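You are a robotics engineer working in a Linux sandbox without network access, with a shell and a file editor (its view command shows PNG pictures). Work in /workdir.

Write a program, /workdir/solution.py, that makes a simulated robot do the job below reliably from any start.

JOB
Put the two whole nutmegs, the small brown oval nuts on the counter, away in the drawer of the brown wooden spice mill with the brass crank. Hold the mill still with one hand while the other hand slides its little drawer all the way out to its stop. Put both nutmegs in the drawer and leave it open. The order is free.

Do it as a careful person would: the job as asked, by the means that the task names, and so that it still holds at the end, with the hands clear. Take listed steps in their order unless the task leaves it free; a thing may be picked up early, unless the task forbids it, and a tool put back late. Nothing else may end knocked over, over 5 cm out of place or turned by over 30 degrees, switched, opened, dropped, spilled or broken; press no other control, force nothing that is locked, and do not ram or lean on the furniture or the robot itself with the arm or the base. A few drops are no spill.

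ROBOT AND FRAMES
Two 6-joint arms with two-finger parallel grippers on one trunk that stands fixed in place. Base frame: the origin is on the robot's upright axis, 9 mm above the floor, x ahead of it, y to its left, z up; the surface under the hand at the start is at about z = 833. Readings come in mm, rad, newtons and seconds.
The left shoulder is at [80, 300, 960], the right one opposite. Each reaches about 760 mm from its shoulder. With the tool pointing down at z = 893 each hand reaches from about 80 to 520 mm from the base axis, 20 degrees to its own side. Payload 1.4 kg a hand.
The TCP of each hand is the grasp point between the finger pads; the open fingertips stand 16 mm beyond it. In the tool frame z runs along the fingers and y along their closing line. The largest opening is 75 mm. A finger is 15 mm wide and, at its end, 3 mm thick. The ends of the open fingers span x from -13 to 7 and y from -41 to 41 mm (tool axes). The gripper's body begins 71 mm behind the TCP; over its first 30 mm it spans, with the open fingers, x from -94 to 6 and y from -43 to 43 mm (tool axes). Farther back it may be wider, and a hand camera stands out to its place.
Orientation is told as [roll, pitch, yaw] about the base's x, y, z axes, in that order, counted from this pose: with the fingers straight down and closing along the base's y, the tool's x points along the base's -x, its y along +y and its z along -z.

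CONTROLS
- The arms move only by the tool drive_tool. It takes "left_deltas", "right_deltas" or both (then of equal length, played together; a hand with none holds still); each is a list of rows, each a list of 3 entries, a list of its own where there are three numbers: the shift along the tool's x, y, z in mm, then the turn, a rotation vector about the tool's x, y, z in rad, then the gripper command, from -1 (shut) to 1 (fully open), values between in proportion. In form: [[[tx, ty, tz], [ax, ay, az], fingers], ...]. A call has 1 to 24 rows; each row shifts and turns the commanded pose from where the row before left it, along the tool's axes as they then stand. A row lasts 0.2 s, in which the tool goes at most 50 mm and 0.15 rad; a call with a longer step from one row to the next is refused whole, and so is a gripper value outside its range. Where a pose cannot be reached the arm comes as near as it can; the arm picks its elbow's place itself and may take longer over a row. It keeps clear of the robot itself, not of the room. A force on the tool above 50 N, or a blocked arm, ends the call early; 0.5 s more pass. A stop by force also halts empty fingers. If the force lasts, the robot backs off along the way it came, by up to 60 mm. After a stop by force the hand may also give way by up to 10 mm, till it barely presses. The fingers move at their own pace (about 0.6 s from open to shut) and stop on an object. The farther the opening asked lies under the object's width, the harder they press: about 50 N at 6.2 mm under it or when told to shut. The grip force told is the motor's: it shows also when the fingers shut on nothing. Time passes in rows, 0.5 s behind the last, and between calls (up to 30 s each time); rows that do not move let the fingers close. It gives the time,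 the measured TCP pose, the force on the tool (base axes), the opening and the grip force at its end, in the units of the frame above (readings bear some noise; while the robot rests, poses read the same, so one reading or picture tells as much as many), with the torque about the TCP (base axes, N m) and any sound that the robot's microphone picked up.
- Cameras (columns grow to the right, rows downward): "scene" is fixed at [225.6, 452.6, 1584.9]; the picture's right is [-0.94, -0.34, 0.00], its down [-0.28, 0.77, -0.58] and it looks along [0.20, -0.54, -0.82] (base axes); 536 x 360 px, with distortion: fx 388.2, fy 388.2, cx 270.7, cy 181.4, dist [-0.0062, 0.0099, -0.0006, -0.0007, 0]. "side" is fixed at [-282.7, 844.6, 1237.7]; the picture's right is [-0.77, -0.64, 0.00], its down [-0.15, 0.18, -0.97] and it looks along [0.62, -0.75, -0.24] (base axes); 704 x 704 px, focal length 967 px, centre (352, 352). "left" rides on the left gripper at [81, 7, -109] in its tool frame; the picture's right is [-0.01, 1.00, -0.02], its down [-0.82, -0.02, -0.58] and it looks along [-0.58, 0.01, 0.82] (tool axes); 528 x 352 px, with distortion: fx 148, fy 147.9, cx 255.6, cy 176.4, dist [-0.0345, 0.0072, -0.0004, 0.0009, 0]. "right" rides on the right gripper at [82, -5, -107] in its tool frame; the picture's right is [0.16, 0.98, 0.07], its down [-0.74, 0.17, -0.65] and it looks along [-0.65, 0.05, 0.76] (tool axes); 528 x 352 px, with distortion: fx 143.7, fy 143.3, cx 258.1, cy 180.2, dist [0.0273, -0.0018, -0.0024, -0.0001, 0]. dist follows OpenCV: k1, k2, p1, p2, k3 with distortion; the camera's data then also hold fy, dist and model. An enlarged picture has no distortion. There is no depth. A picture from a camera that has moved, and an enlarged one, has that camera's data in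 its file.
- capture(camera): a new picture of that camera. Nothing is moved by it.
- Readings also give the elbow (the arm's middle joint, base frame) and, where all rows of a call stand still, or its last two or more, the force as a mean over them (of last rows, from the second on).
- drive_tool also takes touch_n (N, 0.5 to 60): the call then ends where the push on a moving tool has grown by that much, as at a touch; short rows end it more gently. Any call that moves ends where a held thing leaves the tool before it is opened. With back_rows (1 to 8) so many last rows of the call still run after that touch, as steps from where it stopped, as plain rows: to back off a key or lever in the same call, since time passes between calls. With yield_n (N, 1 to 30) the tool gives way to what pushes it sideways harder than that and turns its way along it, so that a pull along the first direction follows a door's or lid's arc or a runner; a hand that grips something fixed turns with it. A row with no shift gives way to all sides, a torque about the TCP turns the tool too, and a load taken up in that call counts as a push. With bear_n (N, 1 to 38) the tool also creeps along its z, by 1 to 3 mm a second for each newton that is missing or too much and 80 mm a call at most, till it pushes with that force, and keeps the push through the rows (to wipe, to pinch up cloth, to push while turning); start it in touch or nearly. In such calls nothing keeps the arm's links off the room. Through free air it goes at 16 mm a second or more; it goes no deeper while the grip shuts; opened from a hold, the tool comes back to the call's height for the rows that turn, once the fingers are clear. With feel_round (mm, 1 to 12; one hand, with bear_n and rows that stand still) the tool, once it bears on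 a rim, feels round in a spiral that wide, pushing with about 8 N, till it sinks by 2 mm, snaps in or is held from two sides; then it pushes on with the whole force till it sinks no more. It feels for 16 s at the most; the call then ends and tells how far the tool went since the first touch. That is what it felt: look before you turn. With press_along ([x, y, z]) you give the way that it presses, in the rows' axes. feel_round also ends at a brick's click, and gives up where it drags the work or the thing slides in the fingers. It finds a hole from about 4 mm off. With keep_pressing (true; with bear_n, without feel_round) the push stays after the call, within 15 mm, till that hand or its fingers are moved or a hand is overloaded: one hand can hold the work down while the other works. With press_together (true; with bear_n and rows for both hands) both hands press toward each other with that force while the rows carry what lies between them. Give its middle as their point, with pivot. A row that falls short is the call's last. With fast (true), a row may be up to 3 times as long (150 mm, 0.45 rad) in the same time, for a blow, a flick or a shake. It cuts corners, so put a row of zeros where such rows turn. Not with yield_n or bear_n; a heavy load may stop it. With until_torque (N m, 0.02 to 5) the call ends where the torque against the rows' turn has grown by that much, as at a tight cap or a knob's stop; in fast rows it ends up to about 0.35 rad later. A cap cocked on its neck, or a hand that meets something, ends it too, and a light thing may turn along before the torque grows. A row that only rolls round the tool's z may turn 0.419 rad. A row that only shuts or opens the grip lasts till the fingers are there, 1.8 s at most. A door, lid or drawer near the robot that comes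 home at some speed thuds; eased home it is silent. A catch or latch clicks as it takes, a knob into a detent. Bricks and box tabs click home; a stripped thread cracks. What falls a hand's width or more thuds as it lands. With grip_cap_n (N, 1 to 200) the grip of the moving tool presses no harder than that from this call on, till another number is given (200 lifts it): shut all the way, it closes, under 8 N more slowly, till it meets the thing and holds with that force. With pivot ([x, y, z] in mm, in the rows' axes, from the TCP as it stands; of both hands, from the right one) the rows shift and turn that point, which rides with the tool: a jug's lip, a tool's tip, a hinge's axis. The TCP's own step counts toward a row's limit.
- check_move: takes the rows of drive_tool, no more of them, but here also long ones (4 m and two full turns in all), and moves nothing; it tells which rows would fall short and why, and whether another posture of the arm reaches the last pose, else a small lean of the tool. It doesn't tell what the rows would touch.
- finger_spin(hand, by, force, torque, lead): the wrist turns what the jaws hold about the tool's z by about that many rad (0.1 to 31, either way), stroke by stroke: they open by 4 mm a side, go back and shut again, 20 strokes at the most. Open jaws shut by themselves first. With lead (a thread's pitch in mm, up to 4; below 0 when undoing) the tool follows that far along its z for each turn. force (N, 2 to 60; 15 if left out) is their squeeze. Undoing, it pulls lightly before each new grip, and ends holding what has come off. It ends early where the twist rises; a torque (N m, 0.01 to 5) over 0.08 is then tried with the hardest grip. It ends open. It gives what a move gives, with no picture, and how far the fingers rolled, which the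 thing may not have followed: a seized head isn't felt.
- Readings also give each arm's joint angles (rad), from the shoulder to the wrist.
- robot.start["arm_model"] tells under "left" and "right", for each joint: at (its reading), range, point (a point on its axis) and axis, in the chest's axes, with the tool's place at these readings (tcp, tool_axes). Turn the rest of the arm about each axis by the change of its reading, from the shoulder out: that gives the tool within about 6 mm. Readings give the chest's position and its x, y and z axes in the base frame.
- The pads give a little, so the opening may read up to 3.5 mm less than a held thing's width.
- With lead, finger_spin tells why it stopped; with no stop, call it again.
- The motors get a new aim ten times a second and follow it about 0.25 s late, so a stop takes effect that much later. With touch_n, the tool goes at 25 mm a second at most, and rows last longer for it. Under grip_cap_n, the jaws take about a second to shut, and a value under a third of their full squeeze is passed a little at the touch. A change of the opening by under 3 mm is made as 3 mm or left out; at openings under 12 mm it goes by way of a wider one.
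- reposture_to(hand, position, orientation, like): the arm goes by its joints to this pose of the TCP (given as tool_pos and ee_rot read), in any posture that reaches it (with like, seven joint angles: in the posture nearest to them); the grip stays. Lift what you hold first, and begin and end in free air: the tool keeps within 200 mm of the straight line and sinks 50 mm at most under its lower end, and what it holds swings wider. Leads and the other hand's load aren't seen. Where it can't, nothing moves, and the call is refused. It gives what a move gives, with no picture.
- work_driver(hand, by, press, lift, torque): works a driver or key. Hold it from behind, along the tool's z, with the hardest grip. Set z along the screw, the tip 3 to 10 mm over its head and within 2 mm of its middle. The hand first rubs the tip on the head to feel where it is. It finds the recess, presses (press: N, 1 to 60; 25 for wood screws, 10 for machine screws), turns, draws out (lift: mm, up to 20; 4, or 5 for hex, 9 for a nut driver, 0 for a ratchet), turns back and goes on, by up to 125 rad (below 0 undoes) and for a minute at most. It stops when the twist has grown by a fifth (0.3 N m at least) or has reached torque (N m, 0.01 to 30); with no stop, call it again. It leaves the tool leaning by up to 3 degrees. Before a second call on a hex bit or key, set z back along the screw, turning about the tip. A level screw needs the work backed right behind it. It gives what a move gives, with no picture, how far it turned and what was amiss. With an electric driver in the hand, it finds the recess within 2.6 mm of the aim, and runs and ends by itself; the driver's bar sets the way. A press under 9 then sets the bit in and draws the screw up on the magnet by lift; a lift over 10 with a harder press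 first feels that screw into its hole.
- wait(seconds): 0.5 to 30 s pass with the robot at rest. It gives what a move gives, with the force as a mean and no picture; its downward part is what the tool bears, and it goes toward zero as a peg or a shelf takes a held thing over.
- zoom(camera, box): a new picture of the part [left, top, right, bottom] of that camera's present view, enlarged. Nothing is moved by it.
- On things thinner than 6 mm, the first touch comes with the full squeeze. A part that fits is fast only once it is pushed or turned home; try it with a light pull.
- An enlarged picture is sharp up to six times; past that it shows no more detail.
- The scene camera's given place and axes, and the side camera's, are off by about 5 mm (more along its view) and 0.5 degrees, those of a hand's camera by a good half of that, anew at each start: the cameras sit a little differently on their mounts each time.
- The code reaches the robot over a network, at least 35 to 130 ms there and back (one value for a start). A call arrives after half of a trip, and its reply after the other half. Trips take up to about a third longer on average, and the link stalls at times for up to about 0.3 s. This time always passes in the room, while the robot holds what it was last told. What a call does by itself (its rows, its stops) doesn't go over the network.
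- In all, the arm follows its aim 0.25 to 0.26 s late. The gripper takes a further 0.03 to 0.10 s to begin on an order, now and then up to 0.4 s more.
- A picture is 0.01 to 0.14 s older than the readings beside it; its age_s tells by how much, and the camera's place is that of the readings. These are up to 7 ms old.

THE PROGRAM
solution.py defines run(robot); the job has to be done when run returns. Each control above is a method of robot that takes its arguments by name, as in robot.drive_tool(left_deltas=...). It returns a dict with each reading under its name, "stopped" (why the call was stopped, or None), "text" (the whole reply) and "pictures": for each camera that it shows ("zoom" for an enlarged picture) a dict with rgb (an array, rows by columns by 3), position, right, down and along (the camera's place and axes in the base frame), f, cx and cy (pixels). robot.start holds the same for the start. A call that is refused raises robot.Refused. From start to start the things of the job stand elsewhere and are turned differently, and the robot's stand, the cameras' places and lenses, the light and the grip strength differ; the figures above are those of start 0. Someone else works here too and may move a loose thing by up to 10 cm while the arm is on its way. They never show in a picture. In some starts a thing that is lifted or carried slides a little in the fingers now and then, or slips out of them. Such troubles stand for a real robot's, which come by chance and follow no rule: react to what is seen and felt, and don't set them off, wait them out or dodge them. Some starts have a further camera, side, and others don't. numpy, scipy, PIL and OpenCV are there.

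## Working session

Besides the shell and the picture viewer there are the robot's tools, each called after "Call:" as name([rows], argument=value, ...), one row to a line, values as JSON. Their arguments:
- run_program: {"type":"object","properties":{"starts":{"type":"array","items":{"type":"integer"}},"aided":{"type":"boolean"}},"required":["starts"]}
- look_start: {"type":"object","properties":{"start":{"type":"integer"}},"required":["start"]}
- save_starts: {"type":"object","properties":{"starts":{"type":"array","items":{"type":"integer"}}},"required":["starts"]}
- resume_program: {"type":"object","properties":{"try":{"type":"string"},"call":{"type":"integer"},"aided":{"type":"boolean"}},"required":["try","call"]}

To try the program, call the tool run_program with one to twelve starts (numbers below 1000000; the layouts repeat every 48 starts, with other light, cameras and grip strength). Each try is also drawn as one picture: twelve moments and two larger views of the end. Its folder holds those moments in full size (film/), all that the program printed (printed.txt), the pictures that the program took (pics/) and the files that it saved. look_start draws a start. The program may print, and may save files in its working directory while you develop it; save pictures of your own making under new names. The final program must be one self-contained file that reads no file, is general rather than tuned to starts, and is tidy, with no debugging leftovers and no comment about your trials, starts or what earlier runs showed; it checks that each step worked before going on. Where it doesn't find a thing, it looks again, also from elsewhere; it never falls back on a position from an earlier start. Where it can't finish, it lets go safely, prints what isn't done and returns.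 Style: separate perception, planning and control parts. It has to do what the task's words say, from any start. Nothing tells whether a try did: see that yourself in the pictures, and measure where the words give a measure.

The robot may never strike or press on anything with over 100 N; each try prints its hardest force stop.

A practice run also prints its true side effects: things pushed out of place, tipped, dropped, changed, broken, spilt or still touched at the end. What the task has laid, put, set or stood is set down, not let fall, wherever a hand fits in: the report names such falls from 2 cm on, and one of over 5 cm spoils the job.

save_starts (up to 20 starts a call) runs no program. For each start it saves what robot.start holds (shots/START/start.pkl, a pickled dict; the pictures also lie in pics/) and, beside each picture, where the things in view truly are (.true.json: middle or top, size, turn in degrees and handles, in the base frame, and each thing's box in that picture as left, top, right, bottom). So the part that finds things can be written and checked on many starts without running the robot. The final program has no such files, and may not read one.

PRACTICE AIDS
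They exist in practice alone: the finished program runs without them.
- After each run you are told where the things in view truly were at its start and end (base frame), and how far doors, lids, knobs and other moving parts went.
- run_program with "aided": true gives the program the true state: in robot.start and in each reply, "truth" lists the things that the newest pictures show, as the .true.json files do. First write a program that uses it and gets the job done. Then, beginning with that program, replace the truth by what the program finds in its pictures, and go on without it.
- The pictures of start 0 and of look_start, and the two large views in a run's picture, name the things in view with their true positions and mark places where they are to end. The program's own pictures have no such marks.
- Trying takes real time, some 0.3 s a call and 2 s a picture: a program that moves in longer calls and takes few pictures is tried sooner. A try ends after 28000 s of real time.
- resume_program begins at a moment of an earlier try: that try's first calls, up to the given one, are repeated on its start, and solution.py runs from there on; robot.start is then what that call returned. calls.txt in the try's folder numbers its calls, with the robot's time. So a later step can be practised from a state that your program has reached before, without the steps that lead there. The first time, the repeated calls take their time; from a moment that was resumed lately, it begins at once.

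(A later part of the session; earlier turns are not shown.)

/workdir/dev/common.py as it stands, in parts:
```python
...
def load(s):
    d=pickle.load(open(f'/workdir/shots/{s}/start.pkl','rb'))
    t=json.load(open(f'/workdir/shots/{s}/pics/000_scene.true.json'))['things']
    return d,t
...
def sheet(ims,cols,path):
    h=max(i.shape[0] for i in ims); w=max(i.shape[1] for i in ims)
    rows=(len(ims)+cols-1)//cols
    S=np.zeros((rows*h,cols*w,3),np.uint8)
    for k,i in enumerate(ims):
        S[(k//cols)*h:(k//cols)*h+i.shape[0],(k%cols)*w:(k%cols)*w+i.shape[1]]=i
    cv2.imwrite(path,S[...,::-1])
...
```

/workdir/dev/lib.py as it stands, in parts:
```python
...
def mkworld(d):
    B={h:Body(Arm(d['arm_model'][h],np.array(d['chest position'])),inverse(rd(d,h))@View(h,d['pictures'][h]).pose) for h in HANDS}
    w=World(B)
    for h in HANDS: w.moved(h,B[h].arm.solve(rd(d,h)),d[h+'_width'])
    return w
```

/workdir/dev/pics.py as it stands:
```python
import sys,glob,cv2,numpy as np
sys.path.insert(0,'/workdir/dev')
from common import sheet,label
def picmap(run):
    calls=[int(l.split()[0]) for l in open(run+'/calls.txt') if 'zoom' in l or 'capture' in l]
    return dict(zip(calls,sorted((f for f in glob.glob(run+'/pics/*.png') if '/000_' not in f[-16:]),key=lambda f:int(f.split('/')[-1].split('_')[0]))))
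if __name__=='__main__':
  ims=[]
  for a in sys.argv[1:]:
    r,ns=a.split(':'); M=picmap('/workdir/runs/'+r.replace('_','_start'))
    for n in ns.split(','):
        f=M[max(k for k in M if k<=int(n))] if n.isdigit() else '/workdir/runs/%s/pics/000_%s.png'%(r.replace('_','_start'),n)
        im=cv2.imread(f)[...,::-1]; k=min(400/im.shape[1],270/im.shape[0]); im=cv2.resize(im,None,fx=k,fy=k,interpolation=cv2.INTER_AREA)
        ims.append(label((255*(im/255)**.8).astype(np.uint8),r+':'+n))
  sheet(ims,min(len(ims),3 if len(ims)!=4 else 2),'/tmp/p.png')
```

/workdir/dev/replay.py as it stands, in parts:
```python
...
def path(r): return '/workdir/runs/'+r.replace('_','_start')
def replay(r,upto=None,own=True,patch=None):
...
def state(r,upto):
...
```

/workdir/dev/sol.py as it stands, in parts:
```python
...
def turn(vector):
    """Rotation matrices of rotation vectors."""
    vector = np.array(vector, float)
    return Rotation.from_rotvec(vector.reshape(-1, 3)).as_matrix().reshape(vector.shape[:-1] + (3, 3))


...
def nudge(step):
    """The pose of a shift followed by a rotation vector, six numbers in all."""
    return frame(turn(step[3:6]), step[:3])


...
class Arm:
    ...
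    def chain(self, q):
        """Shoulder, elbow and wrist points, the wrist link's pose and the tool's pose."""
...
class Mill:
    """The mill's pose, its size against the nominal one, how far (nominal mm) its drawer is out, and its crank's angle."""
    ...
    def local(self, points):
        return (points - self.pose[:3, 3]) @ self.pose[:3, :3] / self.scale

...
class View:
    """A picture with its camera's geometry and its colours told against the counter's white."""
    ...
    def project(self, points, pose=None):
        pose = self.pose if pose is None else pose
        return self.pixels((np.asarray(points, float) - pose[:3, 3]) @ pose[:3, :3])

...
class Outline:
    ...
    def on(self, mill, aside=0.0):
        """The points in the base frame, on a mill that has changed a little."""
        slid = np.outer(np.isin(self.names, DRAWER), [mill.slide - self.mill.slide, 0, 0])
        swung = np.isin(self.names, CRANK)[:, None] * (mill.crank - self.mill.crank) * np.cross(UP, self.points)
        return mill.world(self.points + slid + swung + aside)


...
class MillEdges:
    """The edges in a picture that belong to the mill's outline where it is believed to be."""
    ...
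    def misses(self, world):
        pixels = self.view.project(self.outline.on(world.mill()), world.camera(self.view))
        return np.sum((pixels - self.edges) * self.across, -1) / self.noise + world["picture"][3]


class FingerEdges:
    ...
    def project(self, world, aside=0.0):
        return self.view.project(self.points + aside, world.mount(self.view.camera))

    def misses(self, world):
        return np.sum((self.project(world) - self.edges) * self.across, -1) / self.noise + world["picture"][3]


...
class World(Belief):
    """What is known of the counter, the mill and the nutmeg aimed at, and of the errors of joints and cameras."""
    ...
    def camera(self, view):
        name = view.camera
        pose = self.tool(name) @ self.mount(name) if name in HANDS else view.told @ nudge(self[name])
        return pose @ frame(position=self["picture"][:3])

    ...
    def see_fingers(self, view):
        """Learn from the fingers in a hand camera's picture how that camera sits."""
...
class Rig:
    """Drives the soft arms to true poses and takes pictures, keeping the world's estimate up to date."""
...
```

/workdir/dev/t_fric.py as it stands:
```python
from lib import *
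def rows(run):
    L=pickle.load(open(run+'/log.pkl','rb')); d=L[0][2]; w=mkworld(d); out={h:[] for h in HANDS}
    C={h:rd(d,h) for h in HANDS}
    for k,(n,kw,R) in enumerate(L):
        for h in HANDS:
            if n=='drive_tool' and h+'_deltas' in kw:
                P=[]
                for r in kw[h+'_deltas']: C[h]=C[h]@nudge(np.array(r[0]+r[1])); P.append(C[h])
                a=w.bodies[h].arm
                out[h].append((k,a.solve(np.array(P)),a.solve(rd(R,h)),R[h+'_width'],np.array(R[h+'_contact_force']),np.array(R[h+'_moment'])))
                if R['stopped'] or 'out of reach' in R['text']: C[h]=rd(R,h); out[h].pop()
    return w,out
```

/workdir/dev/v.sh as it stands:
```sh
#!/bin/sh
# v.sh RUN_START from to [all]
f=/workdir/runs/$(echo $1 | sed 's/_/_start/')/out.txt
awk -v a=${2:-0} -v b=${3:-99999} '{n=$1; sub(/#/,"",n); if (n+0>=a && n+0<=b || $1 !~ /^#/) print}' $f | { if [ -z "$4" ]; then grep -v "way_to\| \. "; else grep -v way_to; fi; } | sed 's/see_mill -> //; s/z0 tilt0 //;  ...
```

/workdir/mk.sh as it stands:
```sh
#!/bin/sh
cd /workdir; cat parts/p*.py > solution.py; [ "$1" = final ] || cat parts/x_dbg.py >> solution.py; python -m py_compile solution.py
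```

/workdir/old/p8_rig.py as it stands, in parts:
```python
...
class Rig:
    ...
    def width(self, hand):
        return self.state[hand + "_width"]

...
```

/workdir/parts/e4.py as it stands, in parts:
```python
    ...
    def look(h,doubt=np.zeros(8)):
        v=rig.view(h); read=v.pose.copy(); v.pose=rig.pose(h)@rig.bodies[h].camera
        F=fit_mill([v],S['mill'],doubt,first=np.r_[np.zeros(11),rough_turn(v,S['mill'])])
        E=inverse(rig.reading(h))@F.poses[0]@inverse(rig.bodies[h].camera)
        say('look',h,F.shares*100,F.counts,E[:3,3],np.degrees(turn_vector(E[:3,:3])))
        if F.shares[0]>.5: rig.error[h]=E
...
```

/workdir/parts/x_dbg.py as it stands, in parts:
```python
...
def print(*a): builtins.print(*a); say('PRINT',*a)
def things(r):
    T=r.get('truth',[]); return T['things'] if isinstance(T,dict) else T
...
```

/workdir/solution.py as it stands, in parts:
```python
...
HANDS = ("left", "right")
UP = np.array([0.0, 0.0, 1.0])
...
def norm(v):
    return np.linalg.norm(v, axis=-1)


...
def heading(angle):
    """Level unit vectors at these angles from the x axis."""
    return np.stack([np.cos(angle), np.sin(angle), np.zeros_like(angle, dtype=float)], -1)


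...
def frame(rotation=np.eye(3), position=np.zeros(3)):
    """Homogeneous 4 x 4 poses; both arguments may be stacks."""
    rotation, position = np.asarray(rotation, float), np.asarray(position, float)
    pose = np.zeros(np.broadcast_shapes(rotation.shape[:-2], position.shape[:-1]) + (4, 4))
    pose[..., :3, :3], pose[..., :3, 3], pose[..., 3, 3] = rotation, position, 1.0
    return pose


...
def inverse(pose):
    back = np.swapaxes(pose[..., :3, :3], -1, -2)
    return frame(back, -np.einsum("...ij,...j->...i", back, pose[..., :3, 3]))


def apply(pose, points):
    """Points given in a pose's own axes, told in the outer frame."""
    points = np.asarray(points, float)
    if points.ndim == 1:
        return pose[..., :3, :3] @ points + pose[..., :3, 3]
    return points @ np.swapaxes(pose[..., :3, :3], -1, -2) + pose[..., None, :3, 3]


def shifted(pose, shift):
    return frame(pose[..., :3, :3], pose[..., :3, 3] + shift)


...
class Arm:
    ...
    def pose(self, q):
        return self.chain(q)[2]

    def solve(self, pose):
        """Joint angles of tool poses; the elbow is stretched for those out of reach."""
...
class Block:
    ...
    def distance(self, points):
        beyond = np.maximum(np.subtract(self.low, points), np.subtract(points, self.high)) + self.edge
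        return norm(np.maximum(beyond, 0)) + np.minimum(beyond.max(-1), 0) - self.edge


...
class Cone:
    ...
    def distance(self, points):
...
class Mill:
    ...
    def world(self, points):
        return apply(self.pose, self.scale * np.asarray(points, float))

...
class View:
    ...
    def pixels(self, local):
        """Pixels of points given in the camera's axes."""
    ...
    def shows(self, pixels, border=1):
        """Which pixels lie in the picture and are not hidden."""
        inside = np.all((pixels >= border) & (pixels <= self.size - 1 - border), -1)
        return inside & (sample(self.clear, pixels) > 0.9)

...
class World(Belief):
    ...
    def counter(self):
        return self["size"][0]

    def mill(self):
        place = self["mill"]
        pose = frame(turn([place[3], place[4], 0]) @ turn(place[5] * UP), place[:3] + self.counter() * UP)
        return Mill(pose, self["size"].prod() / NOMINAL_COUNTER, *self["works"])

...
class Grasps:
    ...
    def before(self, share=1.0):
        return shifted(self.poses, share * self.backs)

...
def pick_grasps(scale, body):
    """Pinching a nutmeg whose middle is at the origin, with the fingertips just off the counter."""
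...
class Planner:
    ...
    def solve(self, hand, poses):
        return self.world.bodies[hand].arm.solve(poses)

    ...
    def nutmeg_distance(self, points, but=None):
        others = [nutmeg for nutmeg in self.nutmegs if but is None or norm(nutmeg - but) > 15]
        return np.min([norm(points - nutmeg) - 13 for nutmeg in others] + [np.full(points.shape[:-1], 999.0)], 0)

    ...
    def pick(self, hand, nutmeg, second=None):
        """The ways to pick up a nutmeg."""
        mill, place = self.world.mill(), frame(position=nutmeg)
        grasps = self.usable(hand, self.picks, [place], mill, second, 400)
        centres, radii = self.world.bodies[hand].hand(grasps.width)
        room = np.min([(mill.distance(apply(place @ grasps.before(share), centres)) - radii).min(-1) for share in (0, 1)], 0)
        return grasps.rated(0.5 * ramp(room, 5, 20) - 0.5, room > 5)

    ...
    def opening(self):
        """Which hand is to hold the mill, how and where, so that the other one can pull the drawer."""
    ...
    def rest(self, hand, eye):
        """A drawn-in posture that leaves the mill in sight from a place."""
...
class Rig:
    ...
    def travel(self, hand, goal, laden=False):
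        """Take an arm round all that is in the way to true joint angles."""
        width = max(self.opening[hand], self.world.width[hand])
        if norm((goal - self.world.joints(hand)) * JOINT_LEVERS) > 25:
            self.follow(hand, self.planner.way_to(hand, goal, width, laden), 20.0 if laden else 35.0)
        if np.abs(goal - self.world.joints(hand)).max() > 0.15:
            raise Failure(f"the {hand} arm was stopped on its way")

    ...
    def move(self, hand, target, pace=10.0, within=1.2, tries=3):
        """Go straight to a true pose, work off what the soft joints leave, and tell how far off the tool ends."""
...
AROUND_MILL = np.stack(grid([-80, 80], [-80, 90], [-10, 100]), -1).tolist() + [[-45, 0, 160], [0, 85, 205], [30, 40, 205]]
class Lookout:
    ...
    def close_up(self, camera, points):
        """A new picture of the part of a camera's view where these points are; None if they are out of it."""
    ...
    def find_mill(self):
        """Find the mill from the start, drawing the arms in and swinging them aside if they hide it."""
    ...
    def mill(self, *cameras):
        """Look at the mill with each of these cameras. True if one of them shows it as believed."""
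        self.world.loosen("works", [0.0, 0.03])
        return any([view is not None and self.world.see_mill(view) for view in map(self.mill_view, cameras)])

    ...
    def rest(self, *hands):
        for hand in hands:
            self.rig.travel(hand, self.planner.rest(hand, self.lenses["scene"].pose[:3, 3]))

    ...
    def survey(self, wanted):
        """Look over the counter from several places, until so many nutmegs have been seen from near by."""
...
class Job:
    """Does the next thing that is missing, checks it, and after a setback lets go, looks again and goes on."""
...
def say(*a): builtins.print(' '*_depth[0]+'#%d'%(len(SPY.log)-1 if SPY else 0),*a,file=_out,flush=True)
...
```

```bash
cd /workdir; cat > parts/e6.py <<'E'
def _do(self):
    self.look.find_mill(); self.look.survey(2); P=self.planner; w=self.world; rig=self.rig
    P.picks=pick_grasps(w.mill().scale,w.bodies['left']); rnd=np.random.default_rng(0)
    for h in HANDS:
        n=0
        for _ in range(200):
            if n>=16: break
            spot=np.array([rnd.uniform(300,720),rnd.uniform(-450,450),w.counter()+rnd.choice([20,20,80,200])])
            if w.mill().distance(spot[None])[0]<70 or norm(spot-w.mill().pose[:3,3])>380 or P.nutmeg_distance(spot[None])[0]<40: continue
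            G=P.pick(h,spot)
            if not len(G): continue
            T=frame(position=spot)@G.before(); L=self.look.lenses[h]
            ok=L.shows(L.pixels(apply(inverse(T@w.bodies[h].camera),w.mill().world(np.array(AROUND_MILL)*.8)))).mean(1)>.85
            if not ok.any(): continue
            T=T[rnd.choice(np.flatnonzero(ok))]; rig.opening[h]=40.
            try: rig.travel(h,P.solve(h,T))
            except Failure as e: say(e); continue
            n+=1; self.look.mill(h)
            self.look.close_up(h,np.vstack([p+50*heading(np.arange(4)*np.pi/2) for p in P.nutmegs]))
            if n%3==0:
                for dz in (-20,0): rig.move(h,shifted(T,dz*UP)); self.look.mill(h)
        self.look.rest(h)
Job.do=_do
E
./mk.sh; cat parts/e6.py >> solution.py
```

```text
(no output)
```

Call:
run_program(starts=[26,7,42], aided=true)

```text
start 26: the program ran to its end; ended at 269 s after 206 calls; force stops 0; side effects: none; picture: runs/012_start26/film.png
truly, at the start (base frame, mm): spice mill middle [477.0, -184.0, 949.0], turned 120.0 degrees; spice mill drawer middle [494.0, -174.0, 902.0], slid to 0.0 (shut 0.0, open 67.0); nutmeg middle [599.0, 66.0, 885.0], turned -1.0 degrees; spice mill drawer top [482.0, -181.0, 893.0], turned 120.0 degrees; nutmeg middle [437.0, 65.0, 885.0], turned -171.0 degrees; can of almonds middle [487.0, -404.0, 923.0], turned -151.0 degrees; spice mill crank middle [454.0, -143.0, 1045.0], turned to 0.0 degrees (shut 0.0, open 360.0); bag of nuts middle [540.0, 531.0, 972.0], turned -40.0 degrees; wide drawer cabinet top drawer middle [609.0, 311.0, 725.0], slid to 0.0 (shut 0.0, open 496.0); open-bay cabinet drawer middle [632.0, -306.0, 725.0], slid to 0.0 (shut 0.0, open 496.0); strawberry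 middle [625.0, -514.0, 893.0], turned -158.0 degrees; strawberry middle [612.0, -561.0, 893.0], turned 72.0 degrees; box of cake mix middle [699.0, -382.0, 968.0], turned -91.0 degrees; olive oil bottle middle [211.0, 691.0, 1004.0], turned -88.0 degrees; berry dish middle [658.0, -538.0, 887.0], turned 2.0 degrees; salt bottle middle [349.0, 718.0, 971.0], turned -108.0 degrees
truly, at the end (base frame, mm): spice mill middle [477.0, -184.0, 949.0], turned 120.0 degrees; spice mill drawer middle [494.0, -174.0, 902.0], slid to 0.0 (shut 0.0, open 67.0); nutmeg middle [599.0, 66.0, 885.0], turned -1.0 degrees; nutmeg middle [437.0, 65.0, 885.0], turned -171.0 degrees; can of almonds middle [487.0, -404.0, 923.0], turned -151.0 degrees; spice mill crank middle [454.0, -143.0, 1045.0], turned to 0.0 degrees (shut 0.0, open 360.0); olive oil bottle middle [211.0, 691.0, 1004.0], turned -88.0 degrees; bag of nuts middle [540.0, 531.0, 972.0], turned -40.0 degrees; salt bottle middle [349.0, 718.0, 971.0], turned -108.0 degrees
truly, parts that move: spice mill drawer slides from 0 (shut) to 67 (open) mm: 0 at the start, 0 to 0 on the way, 0 at the end; spice mill crank turns from 0 (shut) to 360 (open) degrees: 0 at the start, 0 to 0 on the way, 0 at the end; wide drawer cabinet top drawer slides from 0 (shut) to 496 (open) mm: 0 at the start, 0 to 0 on the way, 0 at the end; open-bay cabinet drawer slides from 0 (shut) to 496 (open) mm: 0 at the start, 0 to 0 on the way, 0 at the end; rice cooker cook button slides from 0 (shut) to 1 (open) mm: -0 at the start, -0 to -0 on the way, -0 at the end; blender speed dial turns from 0 (shut) to 120 (open) degrees: 0 at the start, 0 to 0 on the way, 0 at the end
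Not done: the drawer is not fully open.
Not done: 2 of the nutmegs not in the drawer.

start 7: the program ran to its end; ended at 248 s after 202 calls; force stops 0; side effects: none; picture: runs/012_start7/film.png
truly, at the start (base frame, mm): spice mill middle [463.0, -188.0, 927.0], turned -96.0 degrees; spice mill drawer middle [444.0, -186.0, 881.0], slid to 0.0 (shut 0.0, open 65.0); nutmeg middle [512.0, 45.0, 864.0], turned 3.0 degrees; spice mill drawer top [458.0, -188.0, 872.0], turned -96.0 degrees; nutmeg middle [602.0, 37.0, 864.0], turned 134.0 degrees; spice mill crank middle [458.0, -234.0, 1021.0], turned to 0.0 degrees (shut 0.0, open 360.0); bottle of lemon juice middle [620.0, 189.0, 934.0], turned 136.0 degrees; strawberry middle [630.0, -488.0, 872.0], turned -157.0 degrees; bag of nuts middle [525.0, 534.0, 949.0], turned -39.0 degrees; wide drawer cabinet top drawer middle [597.0, 320.0, 708.0], slid to 0.0 (shut 0.0, open 486.0); strawberry middle [618.0, -533.0, 872.0], turned 73.0 degrees; berry dish middle [662.0, -510.0, 866.0], turned 3.0 degrees; strawberry middle [660.0, -535.0, 873.0], turned 121.0 degrees; strawberry middle [679.0, -486.0, 873.0], turned -21.0 degrees; open-bay cabinet drawer middle [632.0, -284.0, 708.0], slid to 0.0 (shut 0.0, open 486.0); strawberry middle [703.0, -527.0, 870.0], turned 86.0 degrees
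truly, at the end (base frame, mm): spice mill middle [463.0, -188.0, 927.0], turned -96.0 degrees; spice mill drawer middle [444.0, -186.0, 881.0], slid to 0.0 (shut 0.0, open 65.0); nutmeg middle [512.0, 45.0, 864.0], turned 3.0 degrees; nutmeg middle [602.0, 37.0, 864.0], turned 134.0 degrees; spice mill crank middle [458.0, -234.0, 1021.0], turned to 0.0 degrees (shut 0.0, open 360.0); bag of nuts middle [525.0, 534.0, 949.0], turned -39.0 degrees; salt bottle middle [335.0, 713.0, 948.0], turned -107.0 degrees; bottle of lemon juice middle [620.0, 189.0, 934.0], turned 136.0 degrees
truly, parts that move: spice mill drawer slides from 0 (shut) to 65 (open) mm: 0 at the start, 0 to 0 on the way, 0 at the end; spice mill crank turns from 0 (shut) to 360 (open) degrees: 0 at the start, 0 to 0 on the way, 0 at the end; wide drawer cabinet top drawer slides from 0 (shut) to 486 (open) mm: 0 at the start, 0 to 0 on the way, 0 at the end; open-bay cabinet drawer slides from 0 (shut) to 486 (open) mm: 0 at the start, 0 to 0 on the way, 0 at the end; rice cooker cook button slides from 0 (shut) to 1 (open) mm: -0 at the start, -0 to -0 on the way, -0 at the end; blender speed dial turns from 0 (shut) to 120 (open) degrees: 0 at the start, 0 to 0 on the way, 0 at the end; blender jug beater turns from 0 (shut) to 360 (open) degrees: -0 at the start, -0 to -0 on the way, -0 at the end
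Not done: the drawer is not fully open.
Not done: 2 of the nutmegs not in the drawer.

start 42: the program ran to its end; ended at 262 s after 198 calls; force stops 0; side effects: none; picture: runs/012_start42/film.png
truly, at the start (base frame, mm): spice mill middle [433.0, -160.0, 936.0], turned -134.0 degrees; spice mill drawer middle [419.0, -146.0, 889.0], slid to 0.0 (shut 0.0, open 67.0); nutmeg middle [536.0, 70.0, 872.0], turned -159.0 degrees; spice mill drawer top [429.0, -156.0, 880.0], turned -134.0 degrees; nutmeg middle [454.0, 16.0, 872.0], turned -19.0 degrees; box of green tea middle [486.0, 281.0, 918.0], turned 75.0 degrees; spice mill crank middle [400.0, -194.0, 1032.0], turned to 0.0 degrees (shut 0.0, open 360.0); bag of nuts middle [531.0, 507.0, 959.0], turned -43.0 degrees; open-bay cabinet drawer middle [581.0, -331.0, 713.0], slid to 0.0 (shut 0.0, open 495.0); wide drawer cabinet top drawer middle [588.0, 285.0, 713.0], slid to 0.0 (shut 0.0, open 495.0); strawberry middle [565.0, -538.0, 881.0], turned -161.0 degrees; strawberry middle [549.0, -583.0, 881.0], turned 69.0 degrees; berry dish middle [596.0, -563.0, 875.0], turned -1.0 degrees; strawberry middle [614.0, -539.0, 882.0], turned -25.0 degrees; strawberry middle [592.0, -588.0, 882.0], turned 117.0 degrees; olive oil bottle middle [211.0, 683.0, 991.0], turned -91.0 degrees
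truly, at the end (base frame, mm): spice mill middle [433.0, -160.0, 936.0], turned -134.0 degrees; spice mill drawer middle [419.0, -146.0, 889.0], slid to 0.0 (shut 0.0, open 67.0); nutmeg middle [536.0, 70.0, 872.0], turned -159.0 degrees; nutmeg middle [454.0, 16.0, 872.0], turned -19.0 degrees; spice mill crank middle [400.0, -194.0, 1032.0], turned to 0.0 degrees (shut 0.0, open 360.0); box of green tea middle [486.0, 281.0, 918.0], turned 75.0 degrees; bag of nuts middle [531.0, 507.0, 959.0], turned -43.0 degrees; salt bottle middle [350.0, 702.0, 958.0], turned -111.0 degrees; strawberry middle [565.0, -538.0, 881.0], turned -161.0 degrees; strawberry middle [549.0, -583.0, 881.0], turned 69.0 degrees
truly, parts that move: spice mill drawer slides from 0 (shut) to 67 (open) mm: 0 at the start, 0 to 0 on the way, 0 at the end; spice mill crank turns from 0 (shut) to 360 (open) degrees: 0 at the start, 0 to 0 on the way, 0 at the end; open-bay cabinet drawer slides from 0 (shut) to 495 (open) mm: 0 at the start, 0 to 0 on the way, 0 at the end; wide drawer cabinet top drawer slides from 0 (shut) to 495 (open) mm: 0 at the start, 0 to 0 on the way, 0 at the end; rice cooker cook button slides from 0 (shut) to 1 (open) mm: -0 at the start, -0 to -0 on the way, -0 at the end; blender speed dial turns from 0 (shut) to 120 (open) degrees: 0 at the start, 0 to 0 on the way, 0 at the end; blender jug beater turns from 0 (shut) to 360 (open) degrees: -0 at the start, -0 to -0 on the way, -0 at the end
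Not done: the drawer is not fully open.
Not done: 2 of the nutmegs not in the drawer.
```

```bash
cd /workdir; cd dev; cat > t_cal1.py <<'E'
from replay import *
import sys
for r in sys.argv[1:]:
    D=[]
    def patch(S):
        f=S.World.see_mill; rigs=[]; ri=S.Rig.__init__
        def i2(s,robot): rigs.append(s); ri(s,robot)
        S.Rig.__init__=i2
        def g(w,v):
            ok=f(w,v); h=v.camera
            if ok and h in S.HANDS:
                e=S.MillEdges(v,w,2.5); m=e.misses(w); good=(abs(m)<1.3)&(e.merit>.08)
                loc=w.mill().local(e.outline.on(w.mill()))
                T=[o for o in S.things(S.SPY.last) if o['name']=='spice mill']
                D.append(dict(k=len(S.SPY.log)-1,h=h,q=w.angles[h],cmd=rigs[0].command[h],loc=loc[good],edges=e.edges[good],across=e.across[good],noise=e.noise[good],merit=e.merit[good],intr=(v.focal,v.middle,v.dist,v.size),true=T[0] if T else None,carry=w.carrier==h,F=rigs[0].state[h+'_contact_force'],M=rigs[0].state[h+'_moment'],width=w.width[h]))
            return ok
        S.World.see_mill=g
    S,job=replay(r,patch=patch); w=job.world
    pickle.dump((D,{h:w[h] for h in S.HANDS}),open('/tmp/cal_%s.pkl'%r,'wb')); print(r,len(D))
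E
(python t_cal1.py 012_26 012_7 & python t_cal1.py 012_42; wait); python - <<'E'
from t_fric import *
ims=[]
for i,(run,h) in enumerate([('012_start26','left'),('012_start26','right'),('012_start7','left'),('012_start42','left')]):
    w,o=rows('/workdir/runs/'+run); o=o[h]
    lead=np.array([c[-1]-m for _,c,m,*_ in o])[1:]; dq=np.diff([m for _,c,m,*_ in o],axis=0); wd=np.array([x[3] for x in o])[1:]; free=(wd<1)|(wd>22)
    dq=np.array([c[-1]-c[-4] if len(c)>7 else d for (_,c,*_),d in zip(o[1:],dq)])
    for j in range(6):
        im=np.full((150,180,3),255,np.uint8); im[0::15]=220; im[75]=0; im[:,90]=0; im[:,0]=128
        for x,y in zip(np.arcsinh(dq[free,j]*1000),lead[free,j]*1000): cv2.circle(im,(int(90+x*10),int(75-y*3)),2,(200,0,0),-1)
        ims.append(im)
sheet(ims,6,'/tmp/p.png')
E
```

```text
Not done: the drawer is not fully open.
Not done: 2 of the nutmegs not in the drawer.
012_42 57
Not done: the drawer is not fully open.
Not done: 2 of the nutmegs not in the drawer.
012_26 58
Not done: the drawer is not fully open.
Not done: 2 of the nutmegs not in the drawer.
012_7 57
```

View /tmp/p.png

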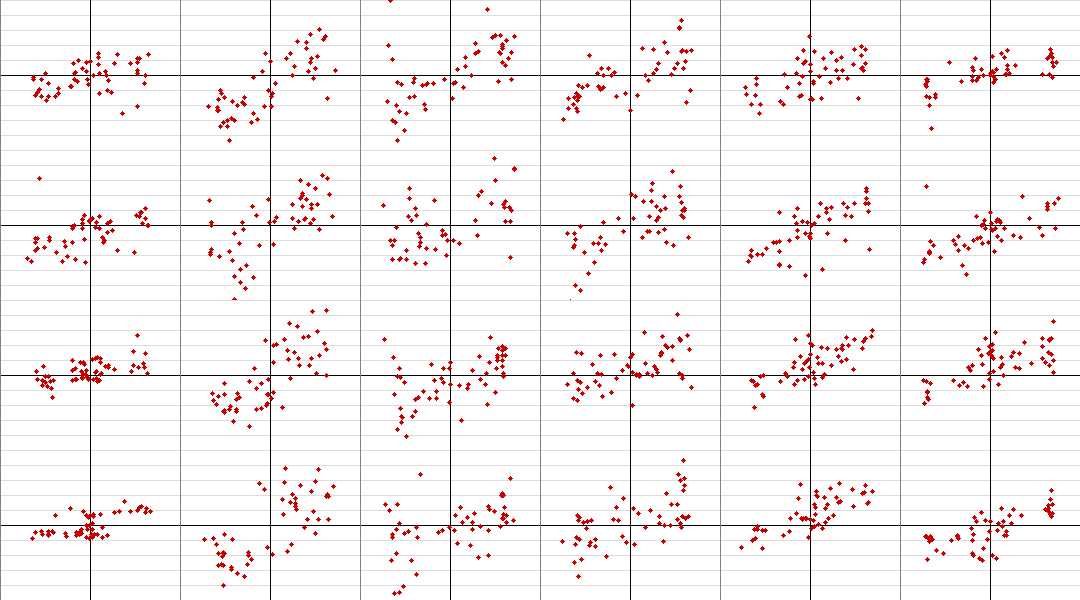

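```bash
cd /workdir/dev; cat > t_fric2.py <<'E'
from t_fric import *
from scipy.optimize import least_squares
X=[]
for run in sys.argv[1:]:
  w,O=rows(run)
  for h in HANDS:
    o=O[h]
    for a,b in zip(o,o[1:]):
        if len(b[1])<=9 and (b[3]>22 or b[3]<1) and b[0]-a[0]<4: X.append((a[1][-1]-a[2],b[2]-a[2],b[1][-1]-b[2],b[2],b[1][-1]-a[1][-1]))
L0,dq,L1,Q,dc=map(np.array,zip(*X)); arm=w.bodies['left'].arm; print(len(Q))
def tcp(e): d=norm(arm.pose(Q+e)[:,:3,3]-arm.pose(Q)[:,:3,3]); big=norm(arm.pose(Q+dc)[:,:3,3]-arm.pose(Q)[:,:3,3])>12; return np.percentile(d[big],[50,90]),np.percentile(d[~big],[50,90])
print('keep',tcp(L1-L0)); print('zero',tcp(L1))
def fwd(p,j):
    g=np.linspace(-.04,.04,801)[:,None]+dc[:,j]
    c=g+(p[0]*1e-3*np.sign(g)+p[1]*1e-3-L0[:,j])*p[3]*(1-np.exp(-abs(g)/(abs(p[2])*1e-3)))
    return np.array([np.interp(dc[k,j],np.maximum.accumulate(c[:,k]),g[:,k]) for k in range(len(dc))])
E_=[]
for j in range(6):
    r=least_squares(lambda p:(fwd(p,j)-dq[:,j])*1e3,[7,0,5,.8],loss='soft_l1',f_scale=2,bounds=([0,-10,.5,0],[30,10,100,1])); E_.append(r.fun*1e-3); print(j,r.x,np.std(r.fun).round(1),(1e3*np.std(L1-L0,0)[j]).round(1))
print('fit',tcp(np.array(E_).T))
E
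python t_fric2.py ../runs/012*; cat > t_cal2.py <<'E'
from lib import *
from replay import path
def gravity(arm,q,pt=None):
    def U(q):
        j,wr,t=arm.chain(q)
        if pt is not None: return apply(t,pt)[...,2]
        return 10*(j[...,0,2]+j[...,1,2])/2*1.4+10*(j[...,1,2]+j[...,2,2])/2*1.0+4.5*j[...,2,2]+4*wr[...,2,3]+9*apply(t,[-40,0,-100])[...,2]
    u=U(q+1e-4*np.eye(7,6)); return (u[:6]-u[6])/1e-4/1000
def data(r):
    D,M=pickle.load(open('/tmp/cal_%s.pkl'%r,'rb')); d=pickle.load(open(path(r)+'/log.pkl','rb'))[0][2]; w=mkworld(d); out=[]
    for h in HANDS: w.see_fingers(View(h,d['pictures'][h]))
    for e in D:
        if not e['true'] or len(e['loc'])<90 or e['carry'] or e['true']['tilt']: continue
        m=e['true']; mill=Mill(frame(turn(UP*np.radians(m['yaw']-90)),[*m['centre'][:2],m['foot_top_z'][0]]),(m['size'][0]/120+m['size'][2]/142.2)/2)
        v=View.__new__(View); v.focal,v.middle,v.dist,v.size=e['intr']; h=e['h']; B=w.bodies[h]
        def res(x): 
            mm=Mill(mill.pose@nudge(np.array([*x[18:21],0,0,x[21]])),mill.scale*(1+x[22]))
            return (np.sum((v.project(mm.world(e['loc']),B.arm.pose(e['q']+x[:6])@nudge(x[12:18])@B.camera@nudge(x[6:12]+w[h]))-e['edges'])*e['across'],-1)/e['noise']+x[23])*np.sqrt(e['merit']*.4)
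        e['res']=res; e['g']=gravity(B.arm,e['q']); e['mc']=w.cov[np.ix_(w.slots[h],w.slots[h])]; out.append(e)
    from scipy.optimize import least_squares
    for h in HANDS:
        E_=[e for e in out if e['h']==h]
        x0=least_squares(lambda x:np.concatenate([e['res'](np.r_[x,np.zeros(18)]) for e in E_]+[x*30]),np.zeros(6)).x; x0=np.r_[x0,np.zeros(18)]
        for e in E_:
            f=e.pop('res'); r0=f(x0); J=np.array([(f(x0+1e-5*k)-r0)/1e-5 for k in np.eye(24)]).T
            Qr,R=np.linalg.qr(J); e['J']=R[:12] if 0 else R; e['y']=Qr.T@(J@x0-r0)
            U,s,Vt=np.linalg.svd(e['J']); e['J']=(U.T@e['J'])[:8]; e['y']=(U.T@e['y'])[:8]
    return out
if __name__=='__main__':
    pickle.dump({r:data(r) for r in sys.argv[1:]},open('/tmp/cal.pkl','wb'))
E
python t_cal2.py 012_26 012_7 012_42; cat > t_cal3.py <<'E'
import os; os.environ['OPENBLAS_NUM_THREADS']='1'
import pickle,numpy as np
from scipy.linalg import block_diag
np.set_printoptions(precision=1,suppress=True,linewidth=170)
A=pickle.load(open('/tmp/cal.pkl','rb'))
F={'off':(lambda e:np.ones(6),np.radians([1,1.2,1.2,2.6,2.6,2.6])),'flex':(lambda e:e['g'],[0,.003,.003,.015,.015,.05]),'gain':(lambda e:e['q']-[0,.5,1.5,.5,0,0],[.01]*6),
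 'lead':(lambda e:np.tanh((e['cmd']-e['q'])/.004),[.004]*6),'sg':(lambda e:np.tanh(e['g']/.05)*[0,0,0,1,1,1],[.005]*6)}
for k in (1,2,3):
    F['s%d'%k]=(lambda e,k=k:np.sin(k*e['q']),[.01/k]*6); F['c%d'%k]=(lambda e,k=k:np.cos(k*e['q']),[.01/k]*6)
def fit(D,names,pj=0.,pp=1.,show=False,mr=1):
    n=6*len(names)+6; P=block_diag(*[block_diag(np.diag(np.concatenate([F[k][1] for k in names])**2+1e-14),[e for e in D if e['h']==h][0]['mc']*mr) for h in('left','right')],np.diag([.3,.3,.3,.005,.003])**2)
    H=np.linalg.inv(P); b=np.zeros(len(P)); ll=np.linalg.slogdet(P)[1]
    for e in D:
        J=e['J']; G=np.zeros((8,len(P))); o=n*(e['h']=='right')
        G[:,o:o+n]=np.hstack([J[:,:6]*F[k][0](e) for k in names]+[J[:,6:12]]); G[:,-5:]=J[:,18:23]
        s=np.r_[np.ones(6)*pj,.4,.4,.8,0,0,0,pp*np.array([1.5,1.5,1.5,.006,.006,.006]),0,0,0,0,0,.3]; R=np.eye(8)+(J*s**2)@J.T; W=np.linalg.inv(R)
        H+=G.T@W@G; b+=G.T@W@e['y']; ll+=e['y']@W@e['y']+np.linalg.slogdet(R)[1]
    x=np.linalg.solve(H,b); ll+=np.linalg.slogdet(H)[1]-b@x
    if show:
        for o in (0,n): print('  ',*[(k+str(1e3*x[o+6*i:o+6*i+6])) for i,k in enumerate(names)],x[o+n-6:o+n]*[1,1,1,1e3,1e3,1e3])
    return ll
if __name__=='__main__':
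  for names in (['off'],['off','flex'],['off','gain'],['off','lead'],['off','sg'],['off','s1','c1'],['off','flex','gain'],['off','flex','sg'],['off','flex','lead'],['off','flex','s1','c1'],['off','flex','s2','c2'],list(F)):
    print(names,[int(sum(fit(D,names,pj,pp) for D in A.values())) for pj,pp in ((0,2),(0,1),(0,.5),(0,.25),(.005,0),(.0025,0),(.001,0))])
  for D in A.values(): fit(D,['off','flex','sg'],.003,0,True)
E
python t_cal3.py
```

```text
207
keep (array([ 3.3 , 10.36]), array([1.42, 3.42]))
zero (array([4.01, 6.98]), array([4.21, 7.17]))
0 [ 4.72  0.46 13.25  0.89] 1.8 2.6
1 [11.55 -1.42  3.25  0.87] 4.0 9.0
2 [ 7.18 -1.91  1.27  0.74] 5.7 8.6
3 [6.98 0.51 2.23 0.88] 5.0 8.3
4 [ 8.89 -0.02  4.11  0.93] 2.4 4.3
5 [ 6.44 -1.21  1.08  0.49] 2.9 3.5
fit (array([1.69, 3.12]), array([1.21, 2.64]))
['off'] [3997998304, 4536068928, 4903768648, 5498034952, 564208872, 602062808, 710463936]
['off', 'flex'] [2376487336, 2731504032, 3128579088, 3548786456, 562867316, 599070424, 703949816]
['off', 'gain'] [2356825168, 2783813016, 3217137720, 3667446240, 558089908, 591578584, 692679400]
['off', 'lead'] [930000760, 1069243528, 1242873560, 1428805256, 563141868, 600445840, 706548752]
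['off', 'sg'] [2936019528, 3403312040, 4070205912, 4913516240, 563180152, 599252944, 704161296]
['off', 's1', 'c1'] [2277861584, 2716350216, 3080276656, 3452087472, 557570236, 590114736, 689209848]
['off', 'flex', 'gain'] [2125303992, 2514257664, 2922832456, 3287074280, 557448192, 589901776, 687069552]
['off', 'flex', 'sg'] [2238420824, 2615920680, 3025019512, 3422076176, 562443536, 597927224, 701460632]
['off', 'flex', 'lead'] [769014944, 903500016, 1074464840, 1269765800, 561786356, 597320584, 699770392]
['off', 'flex', 's1', 'c1'] [2052520168, 2399755576, 2749650424, 3081554976, 556928968, 588632744, 684186760]
['off', 'flex', 's2', 'c2'] [1979997232, 2343170424, 2745312320, 3148769032, 557201528, 589036032, 685216416]
['off', 'flex', 'gain', 'lead', 'sg', 's1', 'c1', 's2', 'c2', 's3', 'c3'] [671272568, 776534144, 916818904, 1081640040, 554661260, 584387224, 672140096]
   off[  556.   -878.   2522.2 -1831.1   385.   1826.9] flex[   0.    70.5   15.3 -371.9 1965.  -159.3] sg[   0.     0.     0.    22.2 -877.4  135.5] [ -251.6   335.5  -319.8  1069.7   843.4 -1328.5]
   off[ 973.7 1212.8 1750.7 1988.5 1760.6 1992.8] flex[    0.    119.2   370.1   730.6    67.3 -2953.6] sg[   0.     0.     0.   -24.1   54.2 -408.1] [ -56.8  207.9 -176.7  205.9  143.3  257.4]
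   off[ 598.  -258.8 -327.6 -770.   369.9 1643.9] flex[   0.    -1.5 -251.3  528.7 -781.9 -907.8] sg[   0.     0.     0.     0.6    7.  -105.3] [-157.6  122.8   17.3  687.4  940.  -891.7]
   off[ 480.3 1918.4 1518.9 1333.4 1586.  4203.9] flex[    0.     92.6   427.4  -432.8 -1500.8 -5246.3] sg[    0.      0.      0.     -6.8  -948.6 -1031.5] [ -212.7  -193.7   408.9   751.3   664.3 -1916. ]
   off[ 559.8 -220.1 1154.3  198.2  374.3  -16.1] flex[    0.     22.8    49.7   510.4  -296.1 -2574.6] sg[   0.     0.     0.    -2.4 -228.3 -415. ] [  32.3   76.1  -62.7  -71.9 -361.1  332. ]
   off[-1607.   -980.6    -3.4  1633.2  -699.9   -88.3] flex[    0.     38.    141.2  -145.9  -510.2 -2502.8] sg[   0.     0.     0.   282.7    7.6 -507.1] [ -87.6 -182.8  159.6 -181.4  350.3 -193.4]
```

```bash
cd /workdir/dev; sed -i 's/def res(x): /def res(x,e=e,mill=mill,v=v,h=h,B=B): /' t_cal2.py; python t_cal2.py 012_26 012_7 012_42; python t_cal3.py
```

```text
['off'] [4033, 3418, 3374, 3851, 3510, 3284, 3725]
['off', 'flex'] [4057, 3416, 3288, 3610, 3538, 3266, 3515]
['off', 'gain'] [4052, 3385, 3203, 3464, 3503, 3206, 3397]
['off', 'lead'] [4063, 3436, 3332, 3687, 3549, 3302, 3599]
['off', 'sg'] [4039, 3416, 3336, 3738, 3519, 3276, 3632]
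['off', 's1', 'c1'] [4057, 3387, 3177, 3368, 3502, 3196, 3321]
['off', 'flex', 'gain'] [4076, 3410, 3210, 3425, 3531, 3224, 3356]
['off', 'flex', 'sg'] [4064, 3424, 3285, 3583, 3548, 3274, 3500]
['off', 'flex', 'lead'] [4086, 3436, 3250, 3459, 3575, 3286, 3407]
['off', 'flex', 's1', 'c1'] [4081, 3411, 3183, 3323, 3530, 3215, 3282]
['off', 'flex', 's2', 'c2'] [4079, 3417, 3199, 3351, 3536, 3228, 3303]
['off', 'flex', 'gain', 'lead', 'sg', 's1', 'c1', 's2', 'c2', 's3', 'c3'] [4173, 3513, 3217, 3206, 3625, 3283, 3192]
   off[ 30.6  15.  -22.1  57.6  34.3 -21.5] flex[  0.   -0.4  -1.8  -6.5  -2.2 -15. ] sg[ 0.   0.   0.  -0.7  0.9 -2.7] [-0.4 -0.4  0.3 -1.9  3.2  1. ]
   off[ 28.1  -7.4  25.2 -12.3  70.   89.4] flex[ 0.  -0.5  3.8 -3.6 -5.4 16.8] sg[ 0.   0.   0.   0.1 -0.3  3.9] [ 0.2  1.2 -4.8 -7.4 -2.1  1. ]
   off[ -0.8 -19.7  18.8 -15.4   1.4 -15.2] flex[ 0.  -0.9  0.4 -5.7 -6.4 -0.8] sg[ 0.   0.   0.   0.2 -0.7 -0. ] [ 0.2  1.  -2.4 -1.3 -0.6 -0.3]
   off[-15.8   8.2 -29.   27.6 -21.8  63.4] flex[ 0.  -0.1 -2.6 -2.5  1.7 -3.2] sg[ 0.   0.   0.  -3.4  2.6 -0.6] [ 0.3 -0.2  0.9  0.5 -3.1 -1.4]
   off[  6.8  20.4 -35.4  52.   -8.4  19.4] flex[  0.    0.1  -1.7  -5.5   1.3 -22. ] sg[ 0.   0.   0.  -0.6 -1.9 -3.2] [-0.4  0.1 -0.1  1.6  2.9  0.9]
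   off[-12.6  22.5 -19.7  50.  -29.2 -52.9] flex[  0.    0.8   1.2  -1.9   7.3 -12.4] sg[ 0.   0.   0.   1.2 -1.  -2.2] [-1.   0.1  1.5  7.6  6.9  4.2]
```

```bash
cd /workdir; dev/v.sh 011_14 186 204 | head -20; python dev/pics.py 011_14:205,209,217 010_42:115,118,131; dev/v.sh 010_42 127 148 | cut -c1-110
```

```text
 #186 3.6 mm 1.0 
#187 left 205/0.97 slide 64.5 [3.2 0.1 3.1] drawer 74/74 
#187 see_drawer -> True 64.5 
#188 errand -> (array([177.4, 740.6, 992.8]), 'left', None) 
#188 pick_nutmeg ['left']
 #188 approach left merit -0.3 z[0.1 0.6 -0.8] y[-1 0 -0.1]
 #190 nutmeg -> True [-0.3 9.4 2.9] 
 #191 1.9 mm 0.3 
 #192 nutmeg -> True [-0.3 8.1 2.9] 
 #194 1.0 mm 0.3 
 #195 nutmeg -> True [-4.1 15.3 2.9] 
 #199 5.3 mm 0.5 
 #201 23.4 mm 2.4 
#201 set_nutmeg_down 
 #201 approach left merit -0.9 z[0.2 0.5 -0.8] y[-1 0 -0.2]
 #203 left 179/0.93 slide 64.5 [3.2 -0.1 3.1] drawer 74/74 
 #204 1.8 mm 0.1 
 #127 8.4 mm 1.7 
#127 PRINT Setback: the left hand stays 8 mm short of its aim.
#127 stand_back 
 #129 35.8 mm 5.8 
#130 scene 216/0.94 slide 63.8 [-4.9 -1.3 -0.4] drawer 65/67 
#131 side 88/0.91 slide 63.8 [-4.9 -1.3 -0.4] drawer 65/67 
#132 left 120/0.90 slide 63.7 [-4.8 -1.4 -0.4] drawer 65/67 
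#133 right 229/0.88 slide 63.7 [-5 -1.7 -0.5] drawer 65/67 
#133 set_nutmeg_down 
 #133 approach left merit -0.9 z[0.5 -0.5 -0.7] y[0.7 0.7 0]
 #134 left 121/0.90 slide 63.7 [-5 -1.8 -0.5] drawer 65/67 
 #135 2.5 mm 0.4 
 #136 left 205/0.97 slide 63.7 [-4.9 -1.8 -0.6] drawer 65/67 
 #139 1.2 mm 0.4 
 #140 left 144/0.89 slide 63.7 [-5 -1.7 -0.6] drawer 65/67 
 #144 4.5 mm 1.0 
 #146 26.2 mm 4.2 
#147 left 135/0.85 slide 62.4 [-5 -1.8 -0.6] drawer 65/67 
#147 see_drawer -> True 62.4 
#148 END t 206.0 cpu 30
```

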